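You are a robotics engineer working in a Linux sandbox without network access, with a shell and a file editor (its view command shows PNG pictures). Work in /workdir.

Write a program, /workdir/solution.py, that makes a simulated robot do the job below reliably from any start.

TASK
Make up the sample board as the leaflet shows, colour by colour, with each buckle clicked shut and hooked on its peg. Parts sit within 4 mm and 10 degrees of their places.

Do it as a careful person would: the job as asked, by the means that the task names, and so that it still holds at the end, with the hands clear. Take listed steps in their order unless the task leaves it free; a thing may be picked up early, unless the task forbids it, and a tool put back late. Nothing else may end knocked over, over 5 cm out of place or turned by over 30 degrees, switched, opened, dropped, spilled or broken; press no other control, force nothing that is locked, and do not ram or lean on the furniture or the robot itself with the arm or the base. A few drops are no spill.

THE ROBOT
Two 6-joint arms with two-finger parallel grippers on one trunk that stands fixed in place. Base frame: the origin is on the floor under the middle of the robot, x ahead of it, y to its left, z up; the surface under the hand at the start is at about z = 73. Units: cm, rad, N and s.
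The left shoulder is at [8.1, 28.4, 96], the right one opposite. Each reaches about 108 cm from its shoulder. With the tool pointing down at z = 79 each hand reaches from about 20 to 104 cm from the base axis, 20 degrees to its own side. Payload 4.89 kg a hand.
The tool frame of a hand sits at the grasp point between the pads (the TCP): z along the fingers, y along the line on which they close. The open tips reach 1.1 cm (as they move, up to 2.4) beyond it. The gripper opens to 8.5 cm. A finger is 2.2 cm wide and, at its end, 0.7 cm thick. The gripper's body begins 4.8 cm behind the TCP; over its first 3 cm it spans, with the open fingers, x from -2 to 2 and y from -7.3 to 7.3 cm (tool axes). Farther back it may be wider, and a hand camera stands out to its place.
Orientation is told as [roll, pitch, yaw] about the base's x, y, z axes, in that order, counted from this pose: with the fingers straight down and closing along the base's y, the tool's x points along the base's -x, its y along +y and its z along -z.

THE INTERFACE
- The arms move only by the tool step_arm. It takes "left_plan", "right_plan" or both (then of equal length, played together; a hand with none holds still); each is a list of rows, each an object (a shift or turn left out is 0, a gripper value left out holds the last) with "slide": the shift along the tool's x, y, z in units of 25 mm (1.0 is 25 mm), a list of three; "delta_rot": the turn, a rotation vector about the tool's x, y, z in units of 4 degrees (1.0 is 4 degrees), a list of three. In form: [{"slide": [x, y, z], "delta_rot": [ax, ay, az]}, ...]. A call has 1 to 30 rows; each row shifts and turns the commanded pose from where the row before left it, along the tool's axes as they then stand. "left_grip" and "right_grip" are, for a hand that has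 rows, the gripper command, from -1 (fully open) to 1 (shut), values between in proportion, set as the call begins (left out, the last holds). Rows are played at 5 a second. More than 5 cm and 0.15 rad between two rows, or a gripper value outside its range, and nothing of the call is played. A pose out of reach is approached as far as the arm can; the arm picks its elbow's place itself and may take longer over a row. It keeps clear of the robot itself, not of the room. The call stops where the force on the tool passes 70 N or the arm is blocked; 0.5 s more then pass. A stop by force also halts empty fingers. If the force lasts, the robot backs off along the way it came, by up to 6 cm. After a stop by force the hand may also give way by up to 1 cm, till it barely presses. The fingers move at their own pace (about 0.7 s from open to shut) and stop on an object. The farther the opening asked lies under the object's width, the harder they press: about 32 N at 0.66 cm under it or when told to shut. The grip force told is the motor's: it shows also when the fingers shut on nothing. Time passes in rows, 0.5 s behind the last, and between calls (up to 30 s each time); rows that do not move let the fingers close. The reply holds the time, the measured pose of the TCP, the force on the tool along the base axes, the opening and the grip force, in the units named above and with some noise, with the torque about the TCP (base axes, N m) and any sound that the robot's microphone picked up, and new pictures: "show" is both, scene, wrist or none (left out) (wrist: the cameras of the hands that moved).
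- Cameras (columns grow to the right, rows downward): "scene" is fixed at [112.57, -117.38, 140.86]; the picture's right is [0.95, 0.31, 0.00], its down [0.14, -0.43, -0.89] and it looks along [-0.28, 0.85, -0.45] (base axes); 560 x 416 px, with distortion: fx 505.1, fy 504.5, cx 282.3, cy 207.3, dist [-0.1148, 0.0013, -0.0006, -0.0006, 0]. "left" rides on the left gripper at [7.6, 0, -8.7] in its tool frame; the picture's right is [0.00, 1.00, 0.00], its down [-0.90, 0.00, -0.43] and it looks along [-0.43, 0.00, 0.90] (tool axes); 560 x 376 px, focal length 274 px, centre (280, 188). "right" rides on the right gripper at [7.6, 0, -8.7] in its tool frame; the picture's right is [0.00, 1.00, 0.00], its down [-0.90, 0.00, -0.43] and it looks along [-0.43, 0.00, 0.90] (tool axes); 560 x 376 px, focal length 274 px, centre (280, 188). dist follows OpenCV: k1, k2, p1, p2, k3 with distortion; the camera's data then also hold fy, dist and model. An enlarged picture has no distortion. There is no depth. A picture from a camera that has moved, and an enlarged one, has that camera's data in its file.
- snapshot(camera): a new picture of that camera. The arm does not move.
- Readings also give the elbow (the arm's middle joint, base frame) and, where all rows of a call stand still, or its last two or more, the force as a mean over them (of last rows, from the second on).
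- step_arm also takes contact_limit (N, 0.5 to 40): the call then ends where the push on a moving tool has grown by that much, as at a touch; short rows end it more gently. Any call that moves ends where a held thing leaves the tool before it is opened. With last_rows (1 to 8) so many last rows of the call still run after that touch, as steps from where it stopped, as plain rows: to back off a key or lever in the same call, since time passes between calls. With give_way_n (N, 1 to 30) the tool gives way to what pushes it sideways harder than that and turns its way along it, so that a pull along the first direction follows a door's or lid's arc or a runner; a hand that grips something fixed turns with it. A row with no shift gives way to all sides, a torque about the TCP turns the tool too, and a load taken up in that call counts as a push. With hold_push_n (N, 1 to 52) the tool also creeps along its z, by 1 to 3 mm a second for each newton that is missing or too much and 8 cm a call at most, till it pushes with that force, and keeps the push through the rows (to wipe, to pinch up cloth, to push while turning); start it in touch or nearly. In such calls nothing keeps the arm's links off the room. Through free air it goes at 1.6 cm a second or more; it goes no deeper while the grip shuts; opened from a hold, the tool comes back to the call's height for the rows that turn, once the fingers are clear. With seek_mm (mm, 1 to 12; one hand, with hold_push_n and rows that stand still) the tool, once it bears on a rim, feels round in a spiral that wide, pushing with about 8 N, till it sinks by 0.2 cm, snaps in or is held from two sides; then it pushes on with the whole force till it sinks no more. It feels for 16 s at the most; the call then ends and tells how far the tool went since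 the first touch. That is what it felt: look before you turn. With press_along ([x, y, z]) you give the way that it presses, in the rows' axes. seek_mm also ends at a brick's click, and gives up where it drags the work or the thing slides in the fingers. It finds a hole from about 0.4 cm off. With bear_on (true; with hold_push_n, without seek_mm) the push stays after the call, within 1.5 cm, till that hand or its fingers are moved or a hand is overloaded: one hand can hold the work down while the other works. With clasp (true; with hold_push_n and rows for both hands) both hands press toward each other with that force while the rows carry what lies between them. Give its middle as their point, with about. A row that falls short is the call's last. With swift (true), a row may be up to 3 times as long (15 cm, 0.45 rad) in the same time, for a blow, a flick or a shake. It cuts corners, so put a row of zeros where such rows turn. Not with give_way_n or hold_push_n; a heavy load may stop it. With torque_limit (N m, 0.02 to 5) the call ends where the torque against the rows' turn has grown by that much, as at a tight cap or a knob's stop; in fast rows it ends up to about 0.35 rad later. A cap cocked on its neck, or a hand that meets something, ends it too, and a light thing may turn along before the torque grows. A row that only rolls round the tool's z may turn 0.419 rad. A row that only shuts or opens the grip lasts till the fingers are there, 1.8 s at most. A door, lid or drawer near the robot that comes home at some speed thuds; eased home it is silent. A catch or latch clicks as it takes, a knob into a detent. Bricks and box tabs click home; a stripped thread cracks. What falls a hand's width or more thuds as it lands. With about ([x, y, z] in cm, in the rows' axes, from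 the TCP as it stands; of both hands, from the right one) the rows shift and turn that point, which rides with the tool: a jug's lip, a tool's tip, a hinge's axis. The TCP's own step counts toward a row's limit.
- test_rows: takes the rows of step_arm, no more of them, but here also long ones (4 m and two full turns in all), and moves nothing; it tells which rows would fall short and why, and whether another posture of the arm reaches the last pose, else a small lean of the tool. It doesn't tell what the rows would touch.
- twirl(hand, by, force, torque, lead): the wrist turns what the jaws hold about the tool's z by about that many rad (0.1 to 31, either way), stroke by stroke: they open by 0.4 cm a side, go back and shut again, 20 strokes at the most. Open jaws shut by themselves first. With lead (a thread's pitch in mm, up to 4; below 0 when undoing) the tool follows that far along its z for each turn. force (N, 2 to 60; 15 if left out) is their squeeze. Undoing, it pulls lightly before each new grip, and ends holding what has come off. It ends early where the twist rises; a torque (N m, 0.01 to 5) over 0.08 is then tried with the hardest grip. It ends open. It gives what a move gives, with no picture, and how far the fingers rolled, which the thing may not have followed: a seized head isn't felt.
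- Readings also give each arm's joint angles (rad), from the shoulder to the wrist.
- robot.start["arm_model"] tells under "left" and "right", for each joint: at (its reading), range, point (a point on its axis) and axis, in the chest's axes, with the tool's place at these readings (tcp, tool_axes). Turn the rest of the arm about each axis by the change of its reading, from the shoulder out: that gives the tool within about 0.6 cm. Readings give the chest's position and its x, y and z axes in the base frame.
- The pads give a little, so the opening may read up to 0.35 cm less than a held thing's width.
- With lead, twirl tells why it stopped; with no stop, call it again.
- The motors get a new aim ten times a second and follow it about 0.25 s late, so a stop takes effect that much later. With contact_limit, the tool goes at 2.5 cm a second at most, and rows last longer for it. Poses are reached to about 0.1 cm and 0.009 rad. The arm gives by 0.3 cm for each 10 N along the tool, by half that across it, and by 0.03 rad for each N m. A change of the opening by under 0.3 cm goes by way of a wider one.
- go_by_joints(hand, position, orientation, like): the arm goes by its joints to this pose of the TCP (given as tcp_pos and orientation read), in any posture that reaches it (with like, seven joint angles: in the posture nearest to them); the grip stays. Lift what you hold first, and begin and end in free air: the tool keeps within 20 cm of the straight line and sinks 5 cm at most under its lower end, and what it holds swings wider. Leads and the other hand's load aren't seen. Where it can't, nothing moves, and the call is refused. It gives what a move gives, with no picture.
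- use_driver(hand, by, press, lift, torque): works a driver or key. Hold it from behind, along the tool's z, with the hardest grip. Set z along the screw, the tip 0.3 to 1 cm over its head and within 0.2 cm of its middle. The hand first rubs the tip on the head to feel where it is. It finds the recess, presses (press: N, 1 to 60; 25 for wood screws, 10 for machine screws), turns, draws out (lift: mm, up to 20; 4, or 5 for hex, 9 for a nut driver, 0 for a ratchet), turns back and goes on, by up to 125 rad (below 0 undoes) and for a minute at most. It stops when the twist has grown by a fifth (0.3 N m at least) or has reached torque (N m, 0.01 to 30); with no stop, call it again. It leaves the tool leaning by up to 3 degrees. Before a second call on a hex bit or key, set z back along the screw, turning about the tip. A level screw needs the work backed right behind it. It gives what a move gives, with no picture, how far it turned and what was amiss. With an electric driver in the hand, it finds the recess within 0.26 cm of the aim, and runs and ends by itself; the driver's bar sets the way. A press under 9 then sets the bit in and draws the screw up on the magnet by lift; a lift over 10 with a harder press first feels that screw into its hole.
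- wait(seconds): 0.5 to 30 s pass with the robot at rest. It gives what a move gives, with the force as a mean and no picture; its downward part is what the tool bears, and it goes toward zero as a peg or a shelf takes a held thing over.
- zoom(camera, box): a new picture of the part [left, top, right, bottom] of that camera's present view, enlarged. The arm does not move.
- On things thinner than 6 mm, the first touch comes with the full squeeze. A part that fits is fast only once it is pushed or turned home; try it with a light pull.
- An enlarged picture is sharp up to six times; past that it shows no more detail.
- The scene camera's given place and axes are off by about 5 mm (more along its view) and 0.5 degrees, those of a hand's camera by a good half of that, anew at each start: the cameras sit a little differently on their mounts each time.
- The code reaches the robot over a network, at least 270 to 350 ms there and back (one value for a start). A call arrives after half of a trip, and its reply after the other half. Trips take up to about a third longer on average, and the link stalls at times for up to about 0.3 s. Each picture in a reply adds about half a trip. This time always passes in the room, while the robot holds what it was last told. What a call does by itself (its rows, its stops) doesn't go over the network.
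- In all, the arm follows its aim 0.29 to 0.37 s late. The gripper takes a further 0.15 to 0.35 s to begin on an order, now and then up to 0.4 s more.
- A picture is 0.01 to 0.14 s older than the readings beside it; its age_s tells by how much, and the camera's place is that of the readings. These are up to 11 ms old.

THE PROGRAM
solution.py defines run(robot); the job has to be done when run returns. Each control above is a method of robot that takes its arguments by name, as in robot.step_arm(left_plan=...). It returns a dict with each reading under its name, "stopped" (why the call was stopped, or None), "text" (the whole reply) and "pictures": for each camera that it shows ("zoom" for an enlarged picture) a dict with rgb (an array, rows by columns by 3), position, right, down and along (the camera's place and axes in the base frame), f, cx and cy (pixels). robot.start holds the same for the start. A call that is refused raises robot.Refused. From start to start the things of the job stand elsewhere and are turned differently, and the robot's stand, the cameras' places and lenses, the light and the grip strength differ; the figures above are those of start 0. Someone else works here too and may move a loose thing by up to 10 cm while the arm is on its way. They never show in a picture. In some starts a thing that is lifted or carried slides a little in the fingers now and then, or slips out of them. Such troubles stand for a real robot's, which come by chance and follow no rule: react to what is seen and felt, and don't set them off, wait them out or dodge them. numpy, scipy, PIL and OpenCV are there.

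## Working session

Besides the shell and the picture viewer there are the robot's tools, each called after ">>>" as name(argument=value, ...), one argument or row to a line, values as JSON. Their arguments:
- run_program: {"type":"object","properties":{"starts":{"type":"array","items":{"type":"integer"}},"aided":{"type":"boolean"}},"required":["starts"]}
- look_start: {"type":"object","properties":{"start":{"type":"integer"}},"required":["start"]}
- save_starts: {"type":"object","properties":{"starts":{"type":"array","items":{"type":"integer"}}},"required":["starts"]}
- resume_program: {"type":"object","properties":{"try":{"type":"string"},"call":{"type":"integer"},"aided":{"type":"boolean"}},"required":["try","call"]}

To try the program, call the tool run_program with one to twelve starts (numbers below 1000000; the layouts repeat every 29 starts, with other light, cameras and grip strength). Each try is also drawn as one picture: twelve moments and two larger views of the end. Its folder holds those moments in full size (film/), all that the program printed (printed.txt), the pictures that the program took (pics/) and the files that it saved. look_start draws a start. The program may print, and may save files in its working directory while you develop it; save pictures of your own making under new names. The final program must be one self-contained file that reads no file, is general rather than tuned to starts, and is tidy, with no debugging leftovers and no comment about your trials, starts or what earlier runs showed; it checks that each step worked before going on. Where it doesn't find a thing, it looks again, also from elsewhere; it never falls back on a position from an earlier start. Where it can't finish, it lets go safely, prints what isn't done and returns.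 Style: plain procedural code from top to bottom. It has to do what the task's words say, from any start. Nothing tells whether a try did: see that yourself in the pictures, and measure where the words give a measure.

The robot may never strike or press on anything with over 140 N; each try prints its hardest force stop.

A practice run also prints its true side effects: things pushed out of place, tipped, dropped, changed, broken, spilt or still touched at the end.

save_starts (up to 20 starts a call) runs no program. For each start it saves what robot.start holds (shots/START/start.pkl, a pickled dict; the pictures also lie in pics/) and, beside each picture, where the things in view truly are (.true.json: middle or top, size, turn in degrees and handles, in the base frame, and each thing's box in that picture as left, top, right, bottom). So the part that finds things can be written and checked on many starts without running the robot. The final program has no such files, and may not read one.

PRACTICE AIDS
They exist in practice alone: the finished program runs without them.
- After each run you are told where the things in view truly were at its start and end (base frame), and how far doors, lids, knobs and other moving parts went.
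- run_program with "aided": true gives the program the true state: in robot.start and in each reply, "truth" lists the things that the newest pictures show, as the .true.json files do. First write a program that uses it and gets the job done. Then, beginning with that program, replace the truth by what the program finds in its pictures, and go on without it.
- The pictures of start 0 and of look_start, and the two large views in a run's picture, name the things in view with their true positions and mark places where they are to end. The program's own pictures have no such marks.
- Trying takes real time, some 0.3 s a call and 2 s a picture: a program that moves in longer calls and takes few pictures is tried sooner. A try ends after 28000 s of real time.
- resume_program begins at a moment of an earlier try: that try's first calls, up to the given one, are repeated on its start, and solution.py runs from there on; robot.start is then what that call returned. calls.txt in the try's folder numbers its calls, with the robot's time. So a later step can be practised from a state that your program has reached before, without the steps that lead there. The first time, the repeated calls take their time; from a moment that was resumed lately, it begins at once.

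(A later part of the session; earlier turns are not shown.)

```bash
cd /workdir && sed -n 930,1400p solution.py
```

```text
# ---------------------------------------------------------------- choosing grasps

HOVER = 4.5
LANE = 3.75
STAND_OFF = 7.0


def grasp_at(point, heading, lean, lowest, width, cost=0.0, skew=0.0):
    """A way to hold a part. The pads' middle line passes through the point, the camera lies opposite the
    heading and the pads' lower corner is at the given height. With skew, the closing pads turn the part."""
    back = (point[2] - lowest - 1.1 * abs(np.sin(lean))) / np.cos(lean) - tip_length(width)
    tool, approach = (standing(*point, heading + extra) @ turn(-Y * lean) @ DOWN @ shift(z=back) for extra in (0, skew))
    return {'tool': tool, 'approach': approach, 'width': width, 'spare': round(4 * abs(np.tan(skew)), 1),
            'cost': cost + 0.8 * abs(lean) + 4 * abs(skew)}


def bite(way, axis, faces):
    """The area (cm2) with which a pad surely bears on a buckle part's faces, given as spans along an axis."""
    pad = np.mgrid[-1.05:1.1:0.1, 0:1, -2.95:0:0.1].reshape(3, -1).T + Z * tip_length(way['width'])
    points, slip = apply(way['tool'], pad), 0.1 + way['spare'] / 2
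    along = points[points[:, 2] < 1.3, axis] + [[-slip], [slip]]
    return 0.01 * sum(((low < along) & (along < high)).sum(1) for low, high in faces).min()


def buckle_grasps(kind, seating):
    """Ways to hold a socket or clip by its sides and, just to move it, also end to end or with skew."""
    sides, ends = {'socket': ((4.6, np.arange(-2.3, 2.6, 0.6), ((-2.47, -1.61), (0.47, 2.47))),
                              (5.0, np.arange(-1.4, 1.5, 0.7), ((-2.1, 2.1),))),
                   'clip': ((4.6, (-1.7,), ((-2.96, -0.32),)), (6.0, (-0.7, 0, 0.7), ((-0.45, 0.45),)))}[kind]
    leans = np.radians(np.arange(-55, 56, 5))
    skews, lows = ((0,), (0.25,)) if seating else (np.radians((0, -8, 8, -16, 16)), (0.25, 0.7))
    for axis, (width, spots, faces) in [(1, sides)] + [(0, ends)] * (not seating):
        for spot, heading, lean, skew, low in itertools.product(spots, (0, np.pi), leans, skews, lows):
            way = grasp_at(np.eye(3)[axis] * spot + 0.9 * Z, heading + axis * np.pi / 2, lean, low, width,
                           low - 0.25 + 0.3 * (axis == 0) + abs(spot) / 20, skew)
            area = bite(way, axis, faces)
            if area > 0.4:
                yield {**way, 'cost': way['cost'] + 0.6 * max(0, 1.6 - area)}


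@functools.lru_cache(None)
def grasps(kind, seating):
    """Ways to hold a part, the best first: those that can seat it, or all that can move it."""
    if kind == 'toggle':
        ways = [grasp_at((0, 0, 2.3), heading, lean, 1.5 - 0.6 * abs(np.sin(lean)), WIDTH[kind])
                for heading in np.radians(np.arange(0, 360, 15)) for lean in np.radians(np.arange(-40, 41, 10))]
    elif kind == 'sign':
        ways = [grasp_at((x, 0, 5), heading, lean, 3.3, WIDTH[kind], abs(x) / 8)
                for heading in (0, np.pi) for lean in np.radians(np.arange(-65, 66, 5)) for x in (0, -2, 2, -4, 4)]
    else:
        ways = buckle_grasps(kind, seating)
    return sorted(ways, key=lambda way: way['cost'])


@functools.lru_cache(None)
def fallen_grasps(kind):
    """Ways to hold a lying toggle or sign. Best for a toggle are those with which the hand can stand it up."""
    leans = np.radians(np.arange(-45, 46, 15))
    if kind == 'sign':
        ways = [grasp_at((x, -3, 0.3), heading, lean, 0.12, 6.0, abs(abs(x) - 3) / 4 + abs(lean))
                for heading in (0, np.pi) for lean in leans for x in (3, -3, 4.5, -4.5, 0)]
    else:
        ways = [grasp_at((0, -1.5, 0.95), side * np.pi / 2, side * np.radians(lean), 0.22, 1.9)
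                for side, steep in ((-1, (45, 50, 55, 60)), (1, (30, 35, 40, 45))) for lean in steep]
        ways += [grasp_at((0, y, 0.95), heading, lean, 0.4, 1.9, 5, skew) for heading in (-np.pi / 2, np.pi / 2)
                 for lean in leans for y in (-1.5, -0.3, -2.9) for skew in (0, -0.3, 0.3)]
        ways += [grasp_at((0, -1.7, 0.95), heading, lean, 0.55, 3.4, 5) for heading in (0, np.pi) for lean in leans]
    return [{**way, **{key: inv(tipped(kind)) @ way[key] for key in ('tool', 'approach')}} for way in ways]


def effort(world, hand, tool, opening, boxes, floor):
    """How awkward it is to work at a tool pose, coming from above; inf where it can't be done."""
    points = hand_points(round(opening, 1))
    clear, state = room(world, hand, tool, points, boxes)
    if clear < 0.15 or apply(tool, points)[:, 2].min() < floor + 0.1:
        return np.inf
    if any(room(world, hand, raised(tool, height), points, boxes)[0] < 0.15 for height in (1.5, HOVER)):
        return np.inf
    return 1.5 * max(0, 0.9 - clear) + 2 * max(0, 0.6 - state['bend']) + 2 * max(0, abs(state['roll']) - 2.6)


def on_board(world, point):
    x, y, z = apply(inv(world['board']), point)
    return abs(x) < 15 and abs(y) < 8.8 and z > -0.4


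def seated(world, part):
    """Whether a part has been seen to sit right in its place; a clip must have clicked too."""
    if part not in world['parts'] or part in world['unsure'] or part[1] == 'clip' and part[0] not in world['shut']:
        return False
    error = inv(world['board'] @ seat(part)) @ world['parts'][part]
    if part[1] in TALL and error[0, 0] < 0:
        error = error @ turn(Z * np.pi)
    offset = middle(part, error) - middle(part, np.eye(4))
    return np.linalg.norm(offset) < 0.37 and gap(error, np.eye(4))[1] < np.radians(5 if part[1] == 'toggle' else 7.5)


def engaged(world, part):
    """For a clip that lies in its socket, how far it is ahead of its place (below 0: short of it); else None."""
    error = inv(world['board'] @ seat(part)) @ world['parts'][part]
    x, y, z = error[:3, 3]
    inside = abs(x) < 0.8 and -3.3 < y < 0.7 and abs(z) < 0.4 and abs(yaw_of(error)) < 0.3
    return y if part[1] == 'clip' and inside else None


def pick_effort(world, hand, part, pose, way):
    """The effort of picking a part up from a pose, and how far to open the fingers for it."""
    aboard = on_board(world, pose[:3, 3])
    boxes, floor = obstacles(world, (part, 'slab') if aboard else (part,)), TABLE + BOARD_HEIGHT * aboard
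    for extra, penalty in ((1.5, 0), (0.9, 0.5)):
        opening = way['width'] + way['spare'] + extra
        cost = effort(world, hand, pose @ way['approach'], opening, boxes, floor)
        if cost < np.inf:
            return cost + penalty, opening
    return np.inf, None


def seat_effort(world, hand, part, tool_on_part):
    """The effort of seating a part that is held so, and its seat (of two, where it may face either way)."""
    colour, kind = part
    boxes, floor = obstacles(world, (part, 'slab')), TABLE + BOARD_HEIGHT
    options = []
    for place in [seat(part)] + [seat(part) @ turn(Z * np.pi)] * (kind in TALL):
        stops = (0, -LANE) if kind == 'clip' else (0,)
        options.append((max(effort(world, hand, world['board'] @ place @ shift(y=y) @ tool_on_part,
                                   WIDTH[kind] + 0.9, boxes, floor) for y in stops), place))
    return min(options, key=lambda option: option[0])


def direct_plan(world, part, pose, seatable=None):
    """The best way to take the part from the pose straight to its seat, or None."""
    best = {'cost': np.inf}
    if not upright(pose):
        return None
    for way, hand in seatable or itertools.product(grasps(part[1], True), world['hands']):
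        if way['cost'] >= best['cost']:
            break
        if posture(world['arms'][hand], pose @ way['approach']):
            cost, opening = pick_effort(world, hand, part, pose, way)
            cost += way['cost'] + 0.1 * (hand != world['active'])
            if cost < best['cost']:
                cost += seat_effort(world, hand, part, way['tool'])[0]
            if cost < best['cost']:
                best = {'cost': cost, 'part': part, 'hand': hand, 'way': way, 'opening': opening}
    return best if best['cost'] < np.inf else None


def table_points(world, spacing):
    """A grid of points on the table, among the places where things stood."""
    known = np.array(world['ground'])
    (left, near), (right, far) = known.min(0), known.max(0)
    grid = np.mgrid[left:right:spacing, near:far:spacing].reshape(2, -1).T
    return [np.array([x, y, TABLE]) for x, y in grid[Delaunay(known).find_simplex(grid) >= 0]]


def reach_to(world, hand, point):
    return np.linalg.norm((point - world['arms'][hand]['base'])[:2])


def bearing_to(world, hand, point):
    return np.arctan2(*(point - world['arms'][hand]['base'])[1::-1])


def free_spots(world, hand, part):
    """Free places on the table, the roomiest and handiest first."""
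    boxes = np.array(obstacles(world, (part,)))
    spots = [(distance((point + 0.6 * Z)[None], boxes, 8), point) for point in table_points(world, 2)]
    spots.sort(key=lambda spot: abs(reach_to(world, hand, spot[1]) - 70) / 12 - spot[0])
    return [point for clear, point in spots if clear > 4.5]


def spot_for(world, hand, part, tool_on_part, width, wanted=lambda spot: True):
    """A free pose on the table, upright if that can be, in which a part held so can be put down
    and which is wanted; or None."""
    boxes, points = np.array(obstacles(world, (part,))), np.vstack(SHAPES[part[1]])
    attitudes = [np.eye(4)] + ([tipped(part[1])] if part[1] in TALL else [])
    for attitude, point in itertools.product(attitudes, free_spots(world, hand, part)[:80]):
        poses = [standing(*point, yaw) @ attitude for yaw in np.radians(np.arange(0, 360, 20))]
        costs = [effort(world, hand, pose @ tool_on_part, width + 1.5, boxes, TABLE) for pose in poses]
        for index in np.argsort(costs):
            if costs[index] < 1.5 and distance(apply(poses[index], points), boxes) > 1.5 and wanted(poses[index]):
                return poses[index]
    return None


def picks(world, part, pose):
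    """The ways in which a hand can take the part up from the pose, the easiest first."""
    plans = []
    fallen = part[1] in TALL and not upright(pose)
    for way, hand in itertools.product(fallen_grasps(part[1]) if fallen else grasps(part[1], False), world['hands']):
        if posture(world['arms'][hand], pose @ way['approach']):
            cost, opening = pick_effort(world, hand, part, pose, way)
            if cost < np.inf:
                plans.append({'cost': cost + way['cost'], 'part': part, 'hand': hand, 'way': way, 'opening': opening})
    return sorted(plans, key=lambda plan: plan['cost'])


def seating_ways(world, part):
    """The pairs of grasp and hand with which the part can be seated."""
    return [(way, hand) for way, hand in itertools.product(grasps(part[1], True), world['hands'])
            if seat_effort(world, hand, part, way['tool'])[0] < np.inf]


def staged_plan(world, part, wanted=None):
    """A way to bring the part to a free place from which it can be seated or stood up (or which is wanted), or None."""
    seatable = [] if wanted else seating_ways(world, part)

    def handier(spot):
        if upright(spot):
            return seatable and direct_plan(world, part, spot, seatable[:40]) is not None
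        return any(plan['cost'] < 2 for plan in picks(world, part, spot))

    for pick in picks(world, part, world['parts'][part])[:4]:
        spot = spot_for(world, pick['hand'], part, pick['way']['tool'], pick['way']['width'], wanted or handier)
        if spot is not None:
            return {**pick, 'spot': spot}
    return None


def meeting_place(world, holds):
    """A pose of the sign above the table in which both hands can hold it so, clear of each other, or None."""
    boxes, points = np.array(obstacles(world, (SIGN,))), hand_points(8.0)
    spots = sorted(table_points(world, 6), key=lambda point: max(reach_to(world, hand, point) for hand in HANDS))
    tilt = np.arctan2(*-sum(tool[1:3, 2] for tool in holds.values()))
    for height, point, yaw in itertools.product((9, 16), spots[:12], np.radians(np.arange(0, 360, 20))):
        pose = standing(*point + Z * height, yaw) @ turn(X * tilt)
        found = [room(world, hand, pose @ tool @ shift(z=back), points, boxes)
                 for back in (0, -STAND_OFF) for hand, tool in holds.items()]
        if all(clear > 2 and 0.6 < state['bend'] < 2.15 for clear, state in found):
            joints = [state['joints'] for _, state in found[:2]]
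            if np.linalg.norm(joints[0][:, None] - joints[1], axis=2).min() > 24:
                return pose
    return None


def passing(world, giver, first):
    """For a sign held with the first grasp: where the hands can meet, and the other hand's grasp,
    which can seat the sign if any can; or None."""
    taker, points = other(giver), np.vstack([hand_points(3.0), hand_points(8.0)])[::5]
    ways = [way for way, hand in seating_ways(world, SIGN) if hand == taker] or grasps('sign', True)
    apart = (way['tool'] for way in ways if first[:3, 2] @ way['tool'][:3, 2] < 0.6
             and np.linalg.norm(apply(first, points)[:, None] - apply(way['tool'], points), axis=2).min() > 4.5)
    for second in itertools.islice(apart, 8):
        meeting = meeting_place(world, {giver: first, taker: second})
        if meeting is not None:
            return meeting, second
    return None


def passing_plan(world, part):
    """A way to take the sign such that the other hand can take it over, or None."""
    plans = picks(world, part, world['parts'][part])
    return next((plan for plan in plans[:6] + plans[6::6] if passing(world, plan['hand'], plan['way']['tool'])), None)


def clearing_plan(world, part):
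    """A way to move the nearest loose neighbour that can be moved away from the part, or None."""
    place = world['parts'][part][:3, 3]
    loose = [near for near, pose in world['parts'].items()
             if near not in (part, SIGN) and not on_board(world, pose[:3, 3])]
    for near in sorted(loose, key=lambda near: np.linalg.norm(world['parts'][near][:3, 3] - place)):
        if np.linalg.norm(world['parts'][near][:3, 3] - place) < 13:
            plan = staged_plan(world, near, lambda spot: np.linalg.norm(spot[:3, 3] - place) > 15)
            if plan:
                return plan
    return None


def choose(world, todo):
    """The next move for one of these parts: straight to its seat, else to a better place, else clearing round it."""
    plans = [plan for plan in (direct_plan(world, part, world['parts'][part]) for part in todo) if plan]
    if plans:
        return min(plans, key=lambda plan: plan['cost'])
    for planner, part in itertools.product([passing_plan] * (todo == [SIGN]) + [staged_plan, clearing_plan], todo):
        plan = planner(world, part)
        if plan:
            return plan
    return None


def easiest(world, ways, boxes):
    """Of grasps given in the board's frame, the easiest with its hand."""
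    options = [(effort(world, hand, world['board'] @ way['tool'], min(way['width'] + 1.5, 8.5), boxes,
                       TABLE + BOARD_HEIGHT) + way['cost'] + 0.5 * (hand != world['active']), hand, way['tool'])
               for way, hand in itertools.product(ways, world['hands'])]
    cost, hand, tool = min(options, key=lambda option: option[0])
    if cost == np.inf:
        raise NoWay('no hand can get a grip there on the board')
    return hand, tool


def pinch_plan(world, colour, y):
    """The hand and tool pose for squeezing a buckle end to end about that y, with the tips above the cup behind it."""
    ways = [grasp_at((COLUMN[colour], y, 1.1), heading, lean, 1.02, 8.5, 2 * abs(lean))
            for heading in (0, np.pi) for lean in np.radians(np.arange(-40, 41, 5))]
    return easiest(world, ways, obstacles(world, ((colour, 'socket'), (colour, 'clip'), 'slab')))


def peg_plan(world):
    """The hand and tool pose for holding the empty board by a peg."""
    ways = [grasp_at((x, PEG_Y + y, 0.9), heading, lean, 0.25, PEG_WIDTH, abs(x) / 5 + abs(y))
            for x in COLUMN.values() for y in (0, -0.7, 0.7) for heading in (-np.pi / 2, np.pi / 2)
            for lean in np.radians(np.arange(-40, 41, 10))]
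    firm = [way for way in ways if bite(way, 1, [(PEG_Y - 0.25, PEG_Y + 0.25)]) > 0.35]
    return easiest(world, firm, obstacles(world, ('slab',)))


def slot_in_reach(world, move):
    """Whether the sign could be seated after that move of the board, even if the work pushes it a little away."""
    trial = {**world, 'board': shift(*move) @ shift(x=1) @ world['board']}
    return any(seat_effort(trial, hand, SIGN, way['tool'])[0] < np.inf
               for way, hand in itertools.product(grasps('sign', True), world['hands']))


def drawing_move(world):
    """A short move of the board, clear of the parts, that brings the slot into reach; None if none is called for."""
    if slot_in_reach(world, np.zeros(3)):
        return None
    rim = np.vstack([np.linspace(a, b, 30) for a, b in itertools.combinations(SLAB[::2] + 0.6 * Z, 2)])
    for length, hand, swing in itertools.product((2.5, 3.5, 1.5), world['hands'], (0, -0.5, 0.5)):
        move = turn(Z * (bearing_to(world, hand, world['board'][:3, 3]) + swing))[:3, 0] * -length
        clear = distance(apply(world['board'], rim) + move, obstacles({'parts': world['parts']}))
        if clear > 0.7 and slot_in_reach(world, move):
            return move
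    return None


# ---------------------------------------------------------------- looking round

TRIES = 8


def viewpoint(target, span, bearing, tilt, roll):
    """The tool pose from which the camera, span away, sees the target clear of the fingers."""
    sight = turn(Z * bearing) @ turn(-Y * tilt)
    tool = sight @ turn(Z * roll) @ turn(Y * 0.21) @ DOWN
    return shift(*target + sight[:3, 2] * span - (tool @ CAMERA)[:3, 3]) @ tool


def look_at(world, target, radius, span, tilt, bearing=None, roll=0.0, hands=None, subject=None):
    """An enlarged view round the target, from as near to the wanted distance and side as a hand can get."""
    boxes, screens = np.array(obstacles(world)), np.array(obstacles(world, (subject, 'slab')))
    options = []
    for hand, lean, swing, farther in itertools.product(hands or world['hands'], (0, -0.15, 0.15, 0.3, 0.5, 0.7),
                                                        np.arange(-9, 10) / 3, (0, 6, 14, 25)):
        side = (bearing_to(world, hand, target) if bearing is None else bearing) + swing
        cost = (3 * abs(lean) + abs(swing) * (1 if bearing is None else 2.5) + farther / 10
                + 0.4 * (hand != world['active']) + reach_to(world, hand, target) / 40)
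        options.append((cost, hand, span + farther, side, tilt + lean))
    refusals = 0
    for _, hand, *placing in sorted(options):
        tool = viewpoint(target, *placing, roll)
        points = np.vstack([hand_points(round(opening_of(world, hand), 1)), load_points(world, hand)])
        clear, state = room(world, hand, tool, points, boxes)
        if clear < 2.5 or state['bend'] < 0.35 or apply(tool, points)[:, 2].min() < TABLE + 8.5:
            continue
        sight = np.linspace(target, (tool @ CAMERA)[:3, 3], 40)
        if distance(sight[np.linalg.norm(sight - target, axis=1) > 0.6 * radius], screens) > 0.5:
            try:
                travel(world, hand, tool)
                return take_view(world, hand, around(target, radius))
            except NoWay:
                refusals += 1
        if refusals > 8:
            break
    raise NoWay('no hand can get a view of the place')


def look_out(world, hand, bearing, radius):
    """A wide view from high above the table."""
    base = world['arms'][hand]['base']
    travel(world, hand, standing(*base[:2], TABLE + 38, bearing) @ shift(radius) @ turn(-Y * 0.4) @ DOWN)
    return take_view(world, hand)


def move_board(world, pose):
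    """Takes the board's new pose; what stands on it moves along."""
    for part, known in world['parts'].items():
        if on_board(world, known[:3, 3]):
            world['parts'][part] = pose @ inv(world['board']) @ known
    world['board'] = pose


def find_board(world):
    """Finds the board in the first pictures or else by looking round, and with it the hands that can work there."""
    pictures = world['reply'].get('pictures') or {}
    first = [make_view(world, hand, pictures[hand]) for hand in HANDS if hand in pictures]
    later = (look_out(world, *lookout) for lookout in (('right', 0.45, 50), ('left', 0, 50), ('left', -0.6, 50),
                                                       ('right', -0.1, 50), ('left', 0.6, 38), ('right', -0.6, 38),
                                                       ('right', 0.3, 32), ('left', -0.3, 32)))
    for view in itertools.chain(first, later):
        pose = spot_board(world, view)
        if pose is not None:
            world['board'] = pose
            nearest, second = sorted(HANDS, key=lambda hand: reach_to(world, hand, pose[:3, 3]))
            world['hands'] = [nearest] + [second] * int(reach_to(world, second, pose[:3, 3]) < 104)
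            return
    raise Trouble('the board is nowhere to be seen')


def find_leaflet(world):
    """Finds the leaflet behind the board, to keep clear of it. Returns the view that shows it."""
    centre, seen = world['board'][:3, 3], []
    for (swing, short), hand in itertools.product(((0, 22), (0.25, 32), (-0.25, 32)), world['hands']):
        view = look_out(world, hand, bearing_to(world, hand, centre) + swing,
                        np.clip(reach_to(world, hand, centre) - short, 32, 64))
        seen.append((*spot_leaflet(world, view), view))
        if seen[-1][1] > 0.78:
            break
    pose, score, view = max(seen, key=lambda entry: entry[1])
    if score < 0.6:
        raise Trouble('the leaflet is nowhere to be seen')
    world['leaflet'] = pose
    return view


def refind_board(world, hands=None):
    """Looks at the whole board from above, takes its pose and returns the view."""
    for radius, span, tilt in ((19, 32, 0.25), (27, 42, 0.35), (36, 46, 0.6)):
        view = look_at(world, world['board'][:3, 3], radius, span, tilt, hands=hands)
        pose = spot_board(world, view)
        if pose is not None:
            move_board(world, pose)
            move_board(world, fit_board(world, view, pose, FINE)[0])
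            return view
    raise Trouble('the board is no longer to be seen')


def calibrate_camera(world, hand):
    """Views the board from four sides to learn how the hand's camera sits."""
    for _ in range(4):
        views = [refind_board(world, [hand])]
        centre = world['board'][:3, 3]
        for tilt, swing, roll in ((0.3, 0, 1.4), (0.8, 0.5, 0), (0.3, 0, -1.4)):
            views.append(look_at(world, centre, 15, 30, tilt, bearing_to(world, hand, centre) + swing, roll, [hand]))
        before = world['board'], world['mounts'][hand]
        if calibrate(world, hand, views) < 0.05:
            return
        world['board'], world['mounts'][hand] = before
    raise Trouble('the views of the %s camera do not agree' % hand)


def masked(world, view, part=None):
    """The view with the other parts and the leaflet hidden too."""
    leaflet = silhouette(view, [LEAFLET], world['leaflet'] @ turn(-X * LEAFLET_LEAN))
    return {**view, 'hidden': cover(world, view, part) | leaflet * (part is None)}


def scan(world, view, parts):
    """Notes where the view shows any of these parts: standing on the table or, once astray, lying anyhow."""
    free, found = masked(world, view), []
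    for part in parts:
        astray = part in world['astray']
        board = silhouette(view, PATCHES if astray else [SLAB] + FITTINGS, world['board'])
        seen = {**free, 'hidden': free['hidden'] | grown(board, 3 if astray else 1)}
        levels = (TABLE, TABLE + BOARD_HEIGHT) if astray else (TABLE + 0.5 * (part == SIGN),)
        for level, fallen in itertools.product(levels, [False] + [True] * (astray and part[1] in TALL)):
            found += [(score + 0.15 * (part == SIGN or astray and part[0] != 'black'), part, pose)
                      for score, pose in sightings(seen, part, level, fallen)
                      if on_board(world, middle(part, pose) * [1, 1, 0] + Z * (TABLE + 2)) == (level > TABLE + 1)]
        homes = [world['board'] @ seat(part)] + ([world['rest']] if part == SIGN and 'rest' in world else [])
        for home in homes * astray:
            pose, score = fit_part(masked(world, view, part), part, home, expected=True)
            found.append((score + 0.2 * (score > 0.45), part, pose))
    for score, part, pose in sorted(found, key=lambda entry: -entry[0]):
        others = [box(known, np.vstack(SHAPES[near[1]])) for near, known in world['parts'].items()]
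        vacant = part in world['astray'] or distance(middle(part, pose)[None], others) > 0.6
        if score > 0.55 and part not in world['parts'] and vacant:
            note(world, part, pose)
```

```bash
cd /workdir && sed -n 1400,1890p solution.py
```

```text
            note(world, part, pose)
            world['unsure'].add(part)


def note(world, part, pose):
    """Takes a part's pose. A sign that stands just clear of the table has its rest under it."""
    world['parts'][part] = pose
    if part == SIGN and upright(pose) and abs(pose[2, 3] - TABLE - 0.5) < 0.2:
        world['rest'] = pose


def forget(world, part):
    """Notes that a part is not where it was thought to be."""
    if part in world['parts']:
        world['last'][part] = middle(part, world['parts'].pop(part))


def missing(world):
    held = [held[0] for held in world['held'].values() if held]
    return [part for part in PARTS if part not in world['parts'] and part not in held and world['tries'][part] < TRIES]


def confirm(world, part):
    """Looks closely at a part: a standing toggle from the side till its hole shows, any other part that may be
    astray from two sides. Forgets a part that is not there."""
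    pose, views = world['parts'][part], []
    tall = part[1] in TALL and upright(pose)
    holed = tall and part != SIGN
    twice = part in world['astray'] and not holed
    radius = {'toggle': 3, 'sign': 8}.get(part[1], 5)
    tilt = 0.85 if holed else 0.6 if tall or twice else 0.25
    outward = bearing_to(world, world['hands'][0], pose[:3, 3])
    bearing = outward - 0.6 if twice else None
    if tall and (part == SIGN or on_board(world, pose[:3, 3])):
        bearing = outward + wrap(2 * (yaw_of(pose) + np.pi / 2 - outward)) / 2 - 0.5 * twice
    for swing in (1.2, -2.3, 0.6, 1.2):
        view = look_at(world, middle(part, pose), radius, 16 + 2 * radius, tilt, bearing, subject=part)
        views.append(masked(world, view, part))
        bearing = np.arctan2(*(pose - view['pose'])[1::-1, 3]) + swing
        fitted, score = fit_either_way(views[-1], part, pose, on_board(world, pose[:3, 3]))
        if twice and len(views) == 1:
            continue
        if twice:
            fitted, score = fit_askew(views[-2:], part, pose)
        hole, depth = find_hole(view, fitted) if holed else (None, 1)
        if part == ('black', 'socket') and ('black', 'clip') in missing(world):
            rivals = sightings(views[-1], ('black', 'clip'), TABLE)
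            score *= not any(better > score and gap(rival, fitted)[0] < 3 for better, rival in rivals)
        if score > (0.4 if part == SIGN else 0.5 if twice else 0.6) and depth > 0.6:
            if holed:
                fitted = standing(*fitted[:3, 3], hole + np.pi / 2)
            note(world, part, right_way_up(view, fitted) if part == SIGN and not upright(fitted) else fitted)
            world['unsure'].discard(part)
            return
        if score < 0.25:
            break
    forget(world, part)


def search_from(world, places):
    """Looks at the places in turn till no part is missing. What may be mistaken is looked at closely at once."""
    for place in places:
        if not missing(world):
            return
        try:
            sought = missing(world)
            scan(world, look_at(world, *place), sought)
            for part in sought:
                if part in world['parts'] and (part[0] == 'black' or part in world['astray']):
                    confirm(world, part)
        except NoWay:
            continue


def find_parts(world):
    """Looks for the missing parts: first where they were last, then all round the board, then closer and from aside."""
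    table = shift(*world['board'][:2, 3], TABLE) @ turn(Z * yaw_of(world['leaflet']))
    lasts = [point * [1, 1, 0] + Z * TABLE for part, point in world['last'].items() if part in missing(world)]
    search_from(world, [(point, radius, 20 + radius, tilt) for radius, tilt in ((13, 0.15), (19, 0.55))
                        for point in lasts])
    search_from(world, [(apply(table, (x, y, 0)), 17, 40, 0.25)
                        for x, y in ((28, 7), (28, -17), (0, -17), (-28, -17), (-28, 7), (0, 7))])
    world['astray'].update(missing(world))
    search_from(world, [(apply(table, (x * side, y, 0)), 14, 33, 0.5)
                        for y, side in ((-7, 1), (14, -1), (-28, 1)) for x in range(-42, 43, 21)])


# ---------------------------------------------------------------- picking and placing

ENTRY = 1.55
FEELING = {'socket': ((0, 0), (0, 0.2), (0, -0.2), (-0.18, 0), (0.18, 0), (-0.18, 0.2), (0.18, -0.2), (0.18, 0.2),
                      (-0.18, -0.2), (0, 0.45), (0, -0.45)),
           'toggle': [(0, 0)] + [(radius * np.cos(angle), radius * np.sin(angle))
                                 for radius, first in ((0.17, 90), (0.3, 0))
                                 for angle in np.radians(first + np.array([0, 120, 240, 60, 180, 300]))],
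           'sign': ((0, 0), (0.22, 0), (-0.22, 0), (0, 0.14), (0, -0.14), (0.45, 0), (-0.45, 0), (0.7, 0), (-0.7, 0))}
SUNK = {'socket': 0.6, 'toggle': 0.35, 'sign': 0.35}


def name(part):
    return ' '.join(part)


def descend(world, hand, goal, touch=3.5):
    """Goes straight to the goal, slower at the end. Returns whether it met something on the way."""
    start = tool_pose(world, hand)
    near = raised(goal, np.clip(start[2, 3] - goal[2, 3], 0, 0.8))
    return follow(world, hand, line(start, near, 0.5) + line(near, goal, 0.25), touch)


def rise(world, hand, height=HOVER):
    slide(world, hand, raised(tool_pose(world, hand), height), 1.0)


def corners(part, pose):
    """Points round a part, with a margin."""
    points = np.vstack(SHAPES[part[1]])
    return apply(pose, block(*np.column_stack([points.min(0) - 0.6, points.max(0) + 0.6]).ravel()))


def check_part(world, view, part):
    """Refits a part that should lie where it was; one that does not is forgotten."""
    known, view = world['parts'][part], masked(world, view, part)
    if part == SIGN and upright(known):
        pose, score = fit_part(view, part, known, (0.1, 0.5, 1e-3, 0.1, 1e-4, 0.1), COARSE[1:], known, True)
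    elif part in world['unsure'] and part not in world['astray']:
        pose, score = fit_either_way(view, part, known)
    else:
        pose, score = fit_part(view, part, known, FLAT, COARSE[1:], expected=True)
    if score < (0.3 if part == SIGN else 0.5) or gap(pose, known)[0] > 1.5:
        forget(world, part)
        raise Trouble('the %s is not where it should be' % name(part))
    note(world, part, pose)
    world['unsure'].discard(part)
    return pose


def check_board(world, view):
    """Refits the board in a view from close by. Returns whether it is still about where it was."""
    pose, score = fit_board(world, view, world['board'], FINE, (0.3, 0.3, 1e-3, 1e-4, 1e-4, 0.01), 0)
    if score > 0.6:
        move_board(world, pose)
    return score > 0.6


def hover(world, hand, tool):
    """Brings the hand above a tool pose given in the board's frame, and checks where the board is."""
    travel(world, hand, raised(world['board'] @ tool, HOVER))
    if not check_board(world, take_view(world, hand)):
        refind_board(world, [hand])
        travel(world, hand, raised(world['board'] @ tool, HOVER))
    settle(world, hand, raised(world['board'] @ tool, HOVER), 0.2)


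def close_on(world, hand, width, reopen):
    """Shuts the fingers. Returns whether they hold something that wide; if not, they open again."""
    if max(width - 0.55, 0.15) < set_fingers(world, hand, 0) < width + 0.3:
        return True
    set_fingers(world, hand, reopen)
    return False


def pick(world, plan):
    """Takes a part up as planned, after a last look from just above it."""
    part, hand, way = plan['part'], plan['hand'], plan['way']
    set_fingers(world, hand, plan['opening'])
    travel(world, hand, raised(world['parts'][part] @ way['approach'], HOVER))
    expected = world['parts'][part]
    pose = check_part(world, take_view(world, hand, corners(part, expected)), part)
    if gap(pose, expected)[0] > 0.6 or gap(pose, expected)[1] > 0.15:
        world['unsure'].add(part)
        raise Trouble('the %s lies otherwise than thought' % name(part))
    goal, depth = pose @ way['approach'], engaged(world, part)
    settle(world, hand, raised(goal, HOVER), 0.15)
    if descend(world, hand, goal):
        rise(world, hand)
        for near in [near for near, known in world['parts'].items() if gap(known, pose)[0] < 16]:
            if not seated(world, near):
                forget(world, near)
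                world['astray'].add(near)
        raise Trouble('the fingers met something beside the %s' % name(part))
    settle(world, hand, goal, 0.1)
    x, _, z = (inv(tool_pose(world, hand)) @ goal)[:3, 3]
    forget(world, part)
    world['astray'].add(part)
    if not close_on(world, hand, way['width'], plan['opening']):
        rise(world, hand)
        raise Trouble('the fingers did not close on the %s' % name(part))
    world['held'][hand] = part, shift(x, 0, z) @ inv(way['tool'])
    if depth is not None:
        slide(world, hand, shift(*-pose[:3, 1] * (LANE + depth)) @ goal, 0.3, touch=3)
    rise(world, hand)


def release(world, hand, place):
    """Lets go of a part that stands in the place, and draws the hand back."""
    part = world['held'][hand][0]
    set_fingers(world, hand, opening_of(world, hand) + 1.0)
    world['held'][hand], world['parts'][part] = None, place
    world['unsure'].add(part)
    rise(world, hand)


def put_down(world, hand, spot=None):
    """Sets the held part on a free place of the table."""
    part, grip = world['held'][hand]
    if spot is None:
        spot = spot_for(world, hand, part, inv(grip), opening_of(world, hand))
    if spot is None:
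        raise NoWay('no free place for the %s' % name(part))
    goal = spot @ inv(grip)
    travel(world, hand, raised(goal, HOVER))
    settle(world, hand, raised(goal, HOVER), 0.15)
    descend(world, hand, raised(goal, -0.6))
    release(world, hand, spot)


def hand_over(world, giver):
    """Passes the sign to the other hand, and returns that hand."""
    taker, grip = other(giver), world['held'][giver][1]
    plan = passing(world, giver, inv(grip))
    if plan is None:
        raise NoWay('the hands cannot meet to pass the sign')
    meeting, second = plan
    travel(world, giver, meeting @ inv(grip))
    goal = tool_pose(world, giver) @ grip @ second
    set_fingers(world, taker, 3.0)
    travel(world, taker, goal @ shift(z=-STAND_OFF))
    met = slide(world, taker, goal, 0.5, touch=3.5)
    if not met:
        settle(world, taker, goal, 0.07)
    grip = inv(tool_pose(world, taker)) @ goal @ inv(second)
    if met or not close_on(world, taker, WIDTH['sign'], 3.0):
        slide(world, taker, goal @ shift(z=-STAND_OFF), 1.0)
        raise Trouble('the %s hand did not get hold of the sign' % taker)
    set_fingers(world, giver, opening_of(world, giver) + 2)
    world['held'] = {giver: None, taker: (SIGN, grip)}
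    slide(world, giver, tool_pose(world, giver) @ shift(z=-STAND_OFF), 1.0)
    return taker


def lower_in(world, hand, goal):
    """Lowers the held part from just above its place till it bears. Returns how far above the goal that is."""
    if not descend(world, hand, raised(goal, ENTRY)):
        settle(world, hand, raised(goal, ENTRY), 0.07)
        slide(world, hand, raised(goal, -0.3), 0.2, touch=4)
    return tool_pose(world, hand)[2, 3] - goal[2, 3]


def push_in(world, hand):
    """Sets the held clip down before its socket and pushes it in, no farther than the loose board bears well.
    A clip that catches is let lie flat and gripped anew. Returns whether it went in."""
    (colour, _), grip = world['held'][hand]

    def home(ahead, height):
        return world['parts'][colour, 'socket'] @ shift(0, ahead - SHUT, height) @ inv(grip)

    def enter(height):
        settle(world, hand, home(-LANE, height), 0.08)
        caught = slide(world, hand, home(-0.7, height), 0.3, touch=2.5)
        slide(world, hand, home(-LANE if caught else 0.25, height), 0.15, touch=10)
        return not caught

    def grip_anew():
        set_fingers(world, hand, WIDTH['clip'] + 0.9)
        descend(world, hand, home(-LANE, 0))
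        return set_fingers(world, hand, 0) > WIDTH['clip'] - 0.55

    height, snaps = lower_in(world, hand, home(-LANE, 0)), world['snaps']
    inside = height < 0.3 and enter(height + 0.1) or height < 0.9 and grip_anew() and enter(0.1)
    if world['snaps'] > snaps:
        world['shut'].add(colour)
    return inside


def fit_in(world, hand, place):
    """Brings the held part from above its place into it, feeling round a little where it bears on a rim.
    Returns whether it went in."""
    part, grip = world['held'][hand]
    for offset in FEELING[part[1]]:
        height = lower_in(world, hand, shift(*place[:3, :2] @ offset) @ place @ inv(grip))
        if height < SUNK[part[1]]:
            return True
        if height > ENTRY + 0.5:
            break
        rise(world, hand, max(0.3, ENTRY - height))
    return False


def check_seat(world, hand, part):
    """Measures a part that has just been let go in its place; a toggle or the sign from the side."""
    if part[1] not in TALL:
        view = take_view(world, hand)
        if check_board(world, view):
            check_part(world, view, part)
            return
        refind_board(world)
    confirm(world, part)


def seat_part(world, hand):
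    """Brings the held part to its place on the board, seats it, lets go and checks it."""
    for _ in range(2):
        part, grip = world['held'][hand]
        if part == SIGN and seat_effort(world, hand, part, inv(grip))[0] == np.inf:
            hand = hand_over(world, hand)
    part, grip = world['held'][hand]
    cost, place = seat_effort(world, hand, part, inv(grip))
    if cost == np.inf:
        raise Trouble('the %s cannot be seated as it is held' % name(part))
    hover(world, hand, place @ shift(y=-LANE * (part[1] == 'clip')) @ inv(grip))
    if not (push_in(world, hand) if part[1] == 'clip' else fit_in(world, hand, world['board'] @ place)):
        rise(world, hand)
        if part[1] == 'clip':
            world['unsure'].add((part[0], 'socket'))
        raise Trouble('the %s does not go into its place' % name(part))
    release(world, hand, world['board'] @ place)
    check_seat(world, hand, part)


def draw_board(world):
    """Where no hand could seat the sign, draws the empty board a little nearer by one of its pegs."""
    move = drawing_move(world)
    if move is None:
        return
    hand, tool = peg_plan(world)
    set_fingers(world, hand, PEG_WIDTH + 1.5)
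    hover(world, hand, tool)
    holding = not descend(world, hand, world['board'] @ tool) and close_on(world, hand, PEG_WIDTH, PEG_WIDTH + 1.5)
    if holding:
        slide(world, hand, shift(*move) @ tool_pose(world, hand), 0.3, touch=20)
        set_fingers(world, hand, PEG_WIDTH + 1.5)
    rise(world, hand)
    refind_board(world, [hand])
    if not holding:
        raise Trouble('the fingers did not close on the peg')


def pinch(world, clip):
    """Squeezes a buckle end to end till it clicks, which puts no push on the loose board."""
    colour = clip[0]
    front, back = SEAT_Y['clip'] - 2.96 + engaged(world, clip), SEAT_Y['socket'] + 2.72
    hand, tool = pinch_plan(world, colour, (front + back) / 2)
    set_fingers(world, hand, 8.54)
    hover(world, hand, tool)
    goal, snaps = world['board'] @ tool, world['snaps']
    world['unsure'].add(clip)
    if not descend(world, hand, raised(goal, 0.9)):
        settle(world, hand, raised(goal, 0.9), 0.09)
        if not descend(world, hand, goal):
            width = set_fingers(world, hand, BUCKLE_LENGTH - 0.4)
            if world['snaps'] > snaps or abs(width - BUCKLE_LENGTH) < 0.1:
                world['shut'].add(colour)
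            set_fingers(world, hand, 8.54)
    rise(world, hand)
    check_seat(world, hand, clip)


# ---------------------------------------------------------------- the job

def get_ready(world):
    """Finds the board, the leaflet and the parts, and learns how the cameras sit."""
    find_board(world)
    view = find_leaflet(world)
    calibrate_camera(world, world['hands'][0])
    world['hands'][1:] = [hand for hand in world['hands'][1:] if attempt(world, calibrate_camera, hand)]
    view['pose'] = camera_at(world, view['hand'], view['tool'])['pose']
    world['leaflet'] = fit_leaflet(world, view, world['leaflet'])[0]
    find_parts(world)
    world['ground'] = [pose[:2, 3] for pose in world['parts'].values()] + list(apply(world['board'], SLAB)[::2, :2])


def due(world):
    """The parts of the leaflet's first step that is not done yet, without those that have been tried enough."""
    waiting = [part for part in PARTS if not seated(world, part) and world['tries'][part] < TRIES
               and (part[1] != 'clip' or seated(world, (part[0], 'socket')))]
    return [part for part in waiting if part[1] == waiting[0][1]]


def advance(world):
    """Does the next thing that the job needs."""
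    for hand in [hand for hand in HANDS if world['held'][hand]]:
        world['tries'][world['held'][hand][0]] += 0.5
        try:
            put_down(world, hand)
        except NoWay:
            (seat_part if world['tries'][world['held'][hand][0]] < TRIES else let_go)(world, hand)
    find_parts(world)
    world['tries'].update(dict.fromkeys(missing(world), TRIES / 2))
    todo = due(world)
    for part in [part for part in todo if part in world['unsure'] and part in world['parts']]:
        if part[1] in TALL or on_board(world, world['parts'][part][:3, 3]):
            world['tries'][part] += 0.25
            confirm(world, part)
    if missing(world) or due(world) != todo or not todo:
        return
    for part in todo:
        depth = engaged(world, part)
        if depth is not None and (depth > -0.5 or part[0] in world['shut']):
            world['tries'][part] += 1
            pinch(world, part)
            return
    plan = choose(world, todo)
    if plan is None:
        world['tries'].update(dict.fromkeys(todo, TRIES / 2))
        world['unsure'].update(todo)
        raise Trouble('no hand can take: ' + ', '.join(map(name, todo)))
    world['tries'][plan['part']] += 1
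    pick(world, plan)
    if 'spot' in plan:
        put_down(world, plan['hand'], plan['spot'])
    else:
        seat_part(world, plan['hand'])


def check_hands(world):
    """Notes a part that has slipped out of the fingers, so that it is looked for below them."""
    for hand, held in world['held'].items():
        if held:
            step_arm(world, hand, [{}] * 5)
            if opening_of(world, hand) < 0.4 * WIDTH[held[0][1]]:
                print('the %s has slipped out of the fingers' % name(held[0]))
                world['last'][held[0]] = middle(held[0], tool_pose(world, hand) @ held[1])
                world['held'][hand] = None


def inspect(world):
    """Looks over the whole board; a part that no longer seems to be where it was is marked for a close look."""
    view = refind_board(world)
    for part in [part for part in PARTS if seated(world, part) and part != SIGN]:
        known = world['parts'][part]
        pose, score = fit_part(masked(world, view, part), part, known, expected=True)
        if score < 0.45 or gap(pose, known)[0] > 0.2 or gap(pose, known)[1] > 0.05:
            world['unsure'].add(part)


def attempt(world, step, *arguments):
    """Runs a step and returns whether it worked; if not, tells why."""
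    try:
        step(world, *arguments)
        return True
    except (Trouble, world['robot'].Refused) as trouble:
        print(trouble)
        check_hands(world)
        return False


def persist(world, step):
    """Tries a step up to three times, and returns whether it worked."""
    return any(attempt(world, step) for _ in range(3))


def let_go(world, hand):
    """Lowers whatever the hand still holds straight down till it bears, and opens."""
    tool = tool_pose(world, hand)
    descend(world, hand, raised(tool, TABLE - 0.5 - apply(tool, load_points(world, hand))[:, 2].min()))
    release(world, hand, tool_pose(world, hand) @ world['held'][hand][1])


def work(world):
    """Works till nothing is due and a last look over the board agrees."""
    inspections = 0
    for _ in range(80):
        if due(world):
            attempt(world, advance)
        elif inspections == 3 or attempt(world, inspect) and not due(world):
            return
        else:
            inspections += 1


def run(robot):
    chest = np.array(robot.start['chest position'])
    world = {'robot': robot, 'reply': robot.start, 'snaps': 0, 'active': None,
             'arms': {hand: read_arm(robot.start['arm_model'][hand], chest) for hand in HANDS},
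             'mounts': {hand: np.zeros(6) for hand in HANDS}, 'held': dict.fromkeys(HANDS),
             'parts': {}, 'last': {}, 'unsure': set(), 'astray': set(), 'shut': set(),
             'tries': collections.Counter()}
    if persist(world, get_ready):
        persist(world, draw_board)
        work(world)
    for hand, step in itertools.product(HANDS, (put_down, let_go)):
        if world['held'][hand]:
            attempt(world, step, hand)
    for hand in HANDS:
        attempt(world, park, hand)
    undone = [name(part) for part in PARTS if not seated(world, part)]
    print('Not done: ' + ', '.join(undone) if undone else 'The board is made up.')
```

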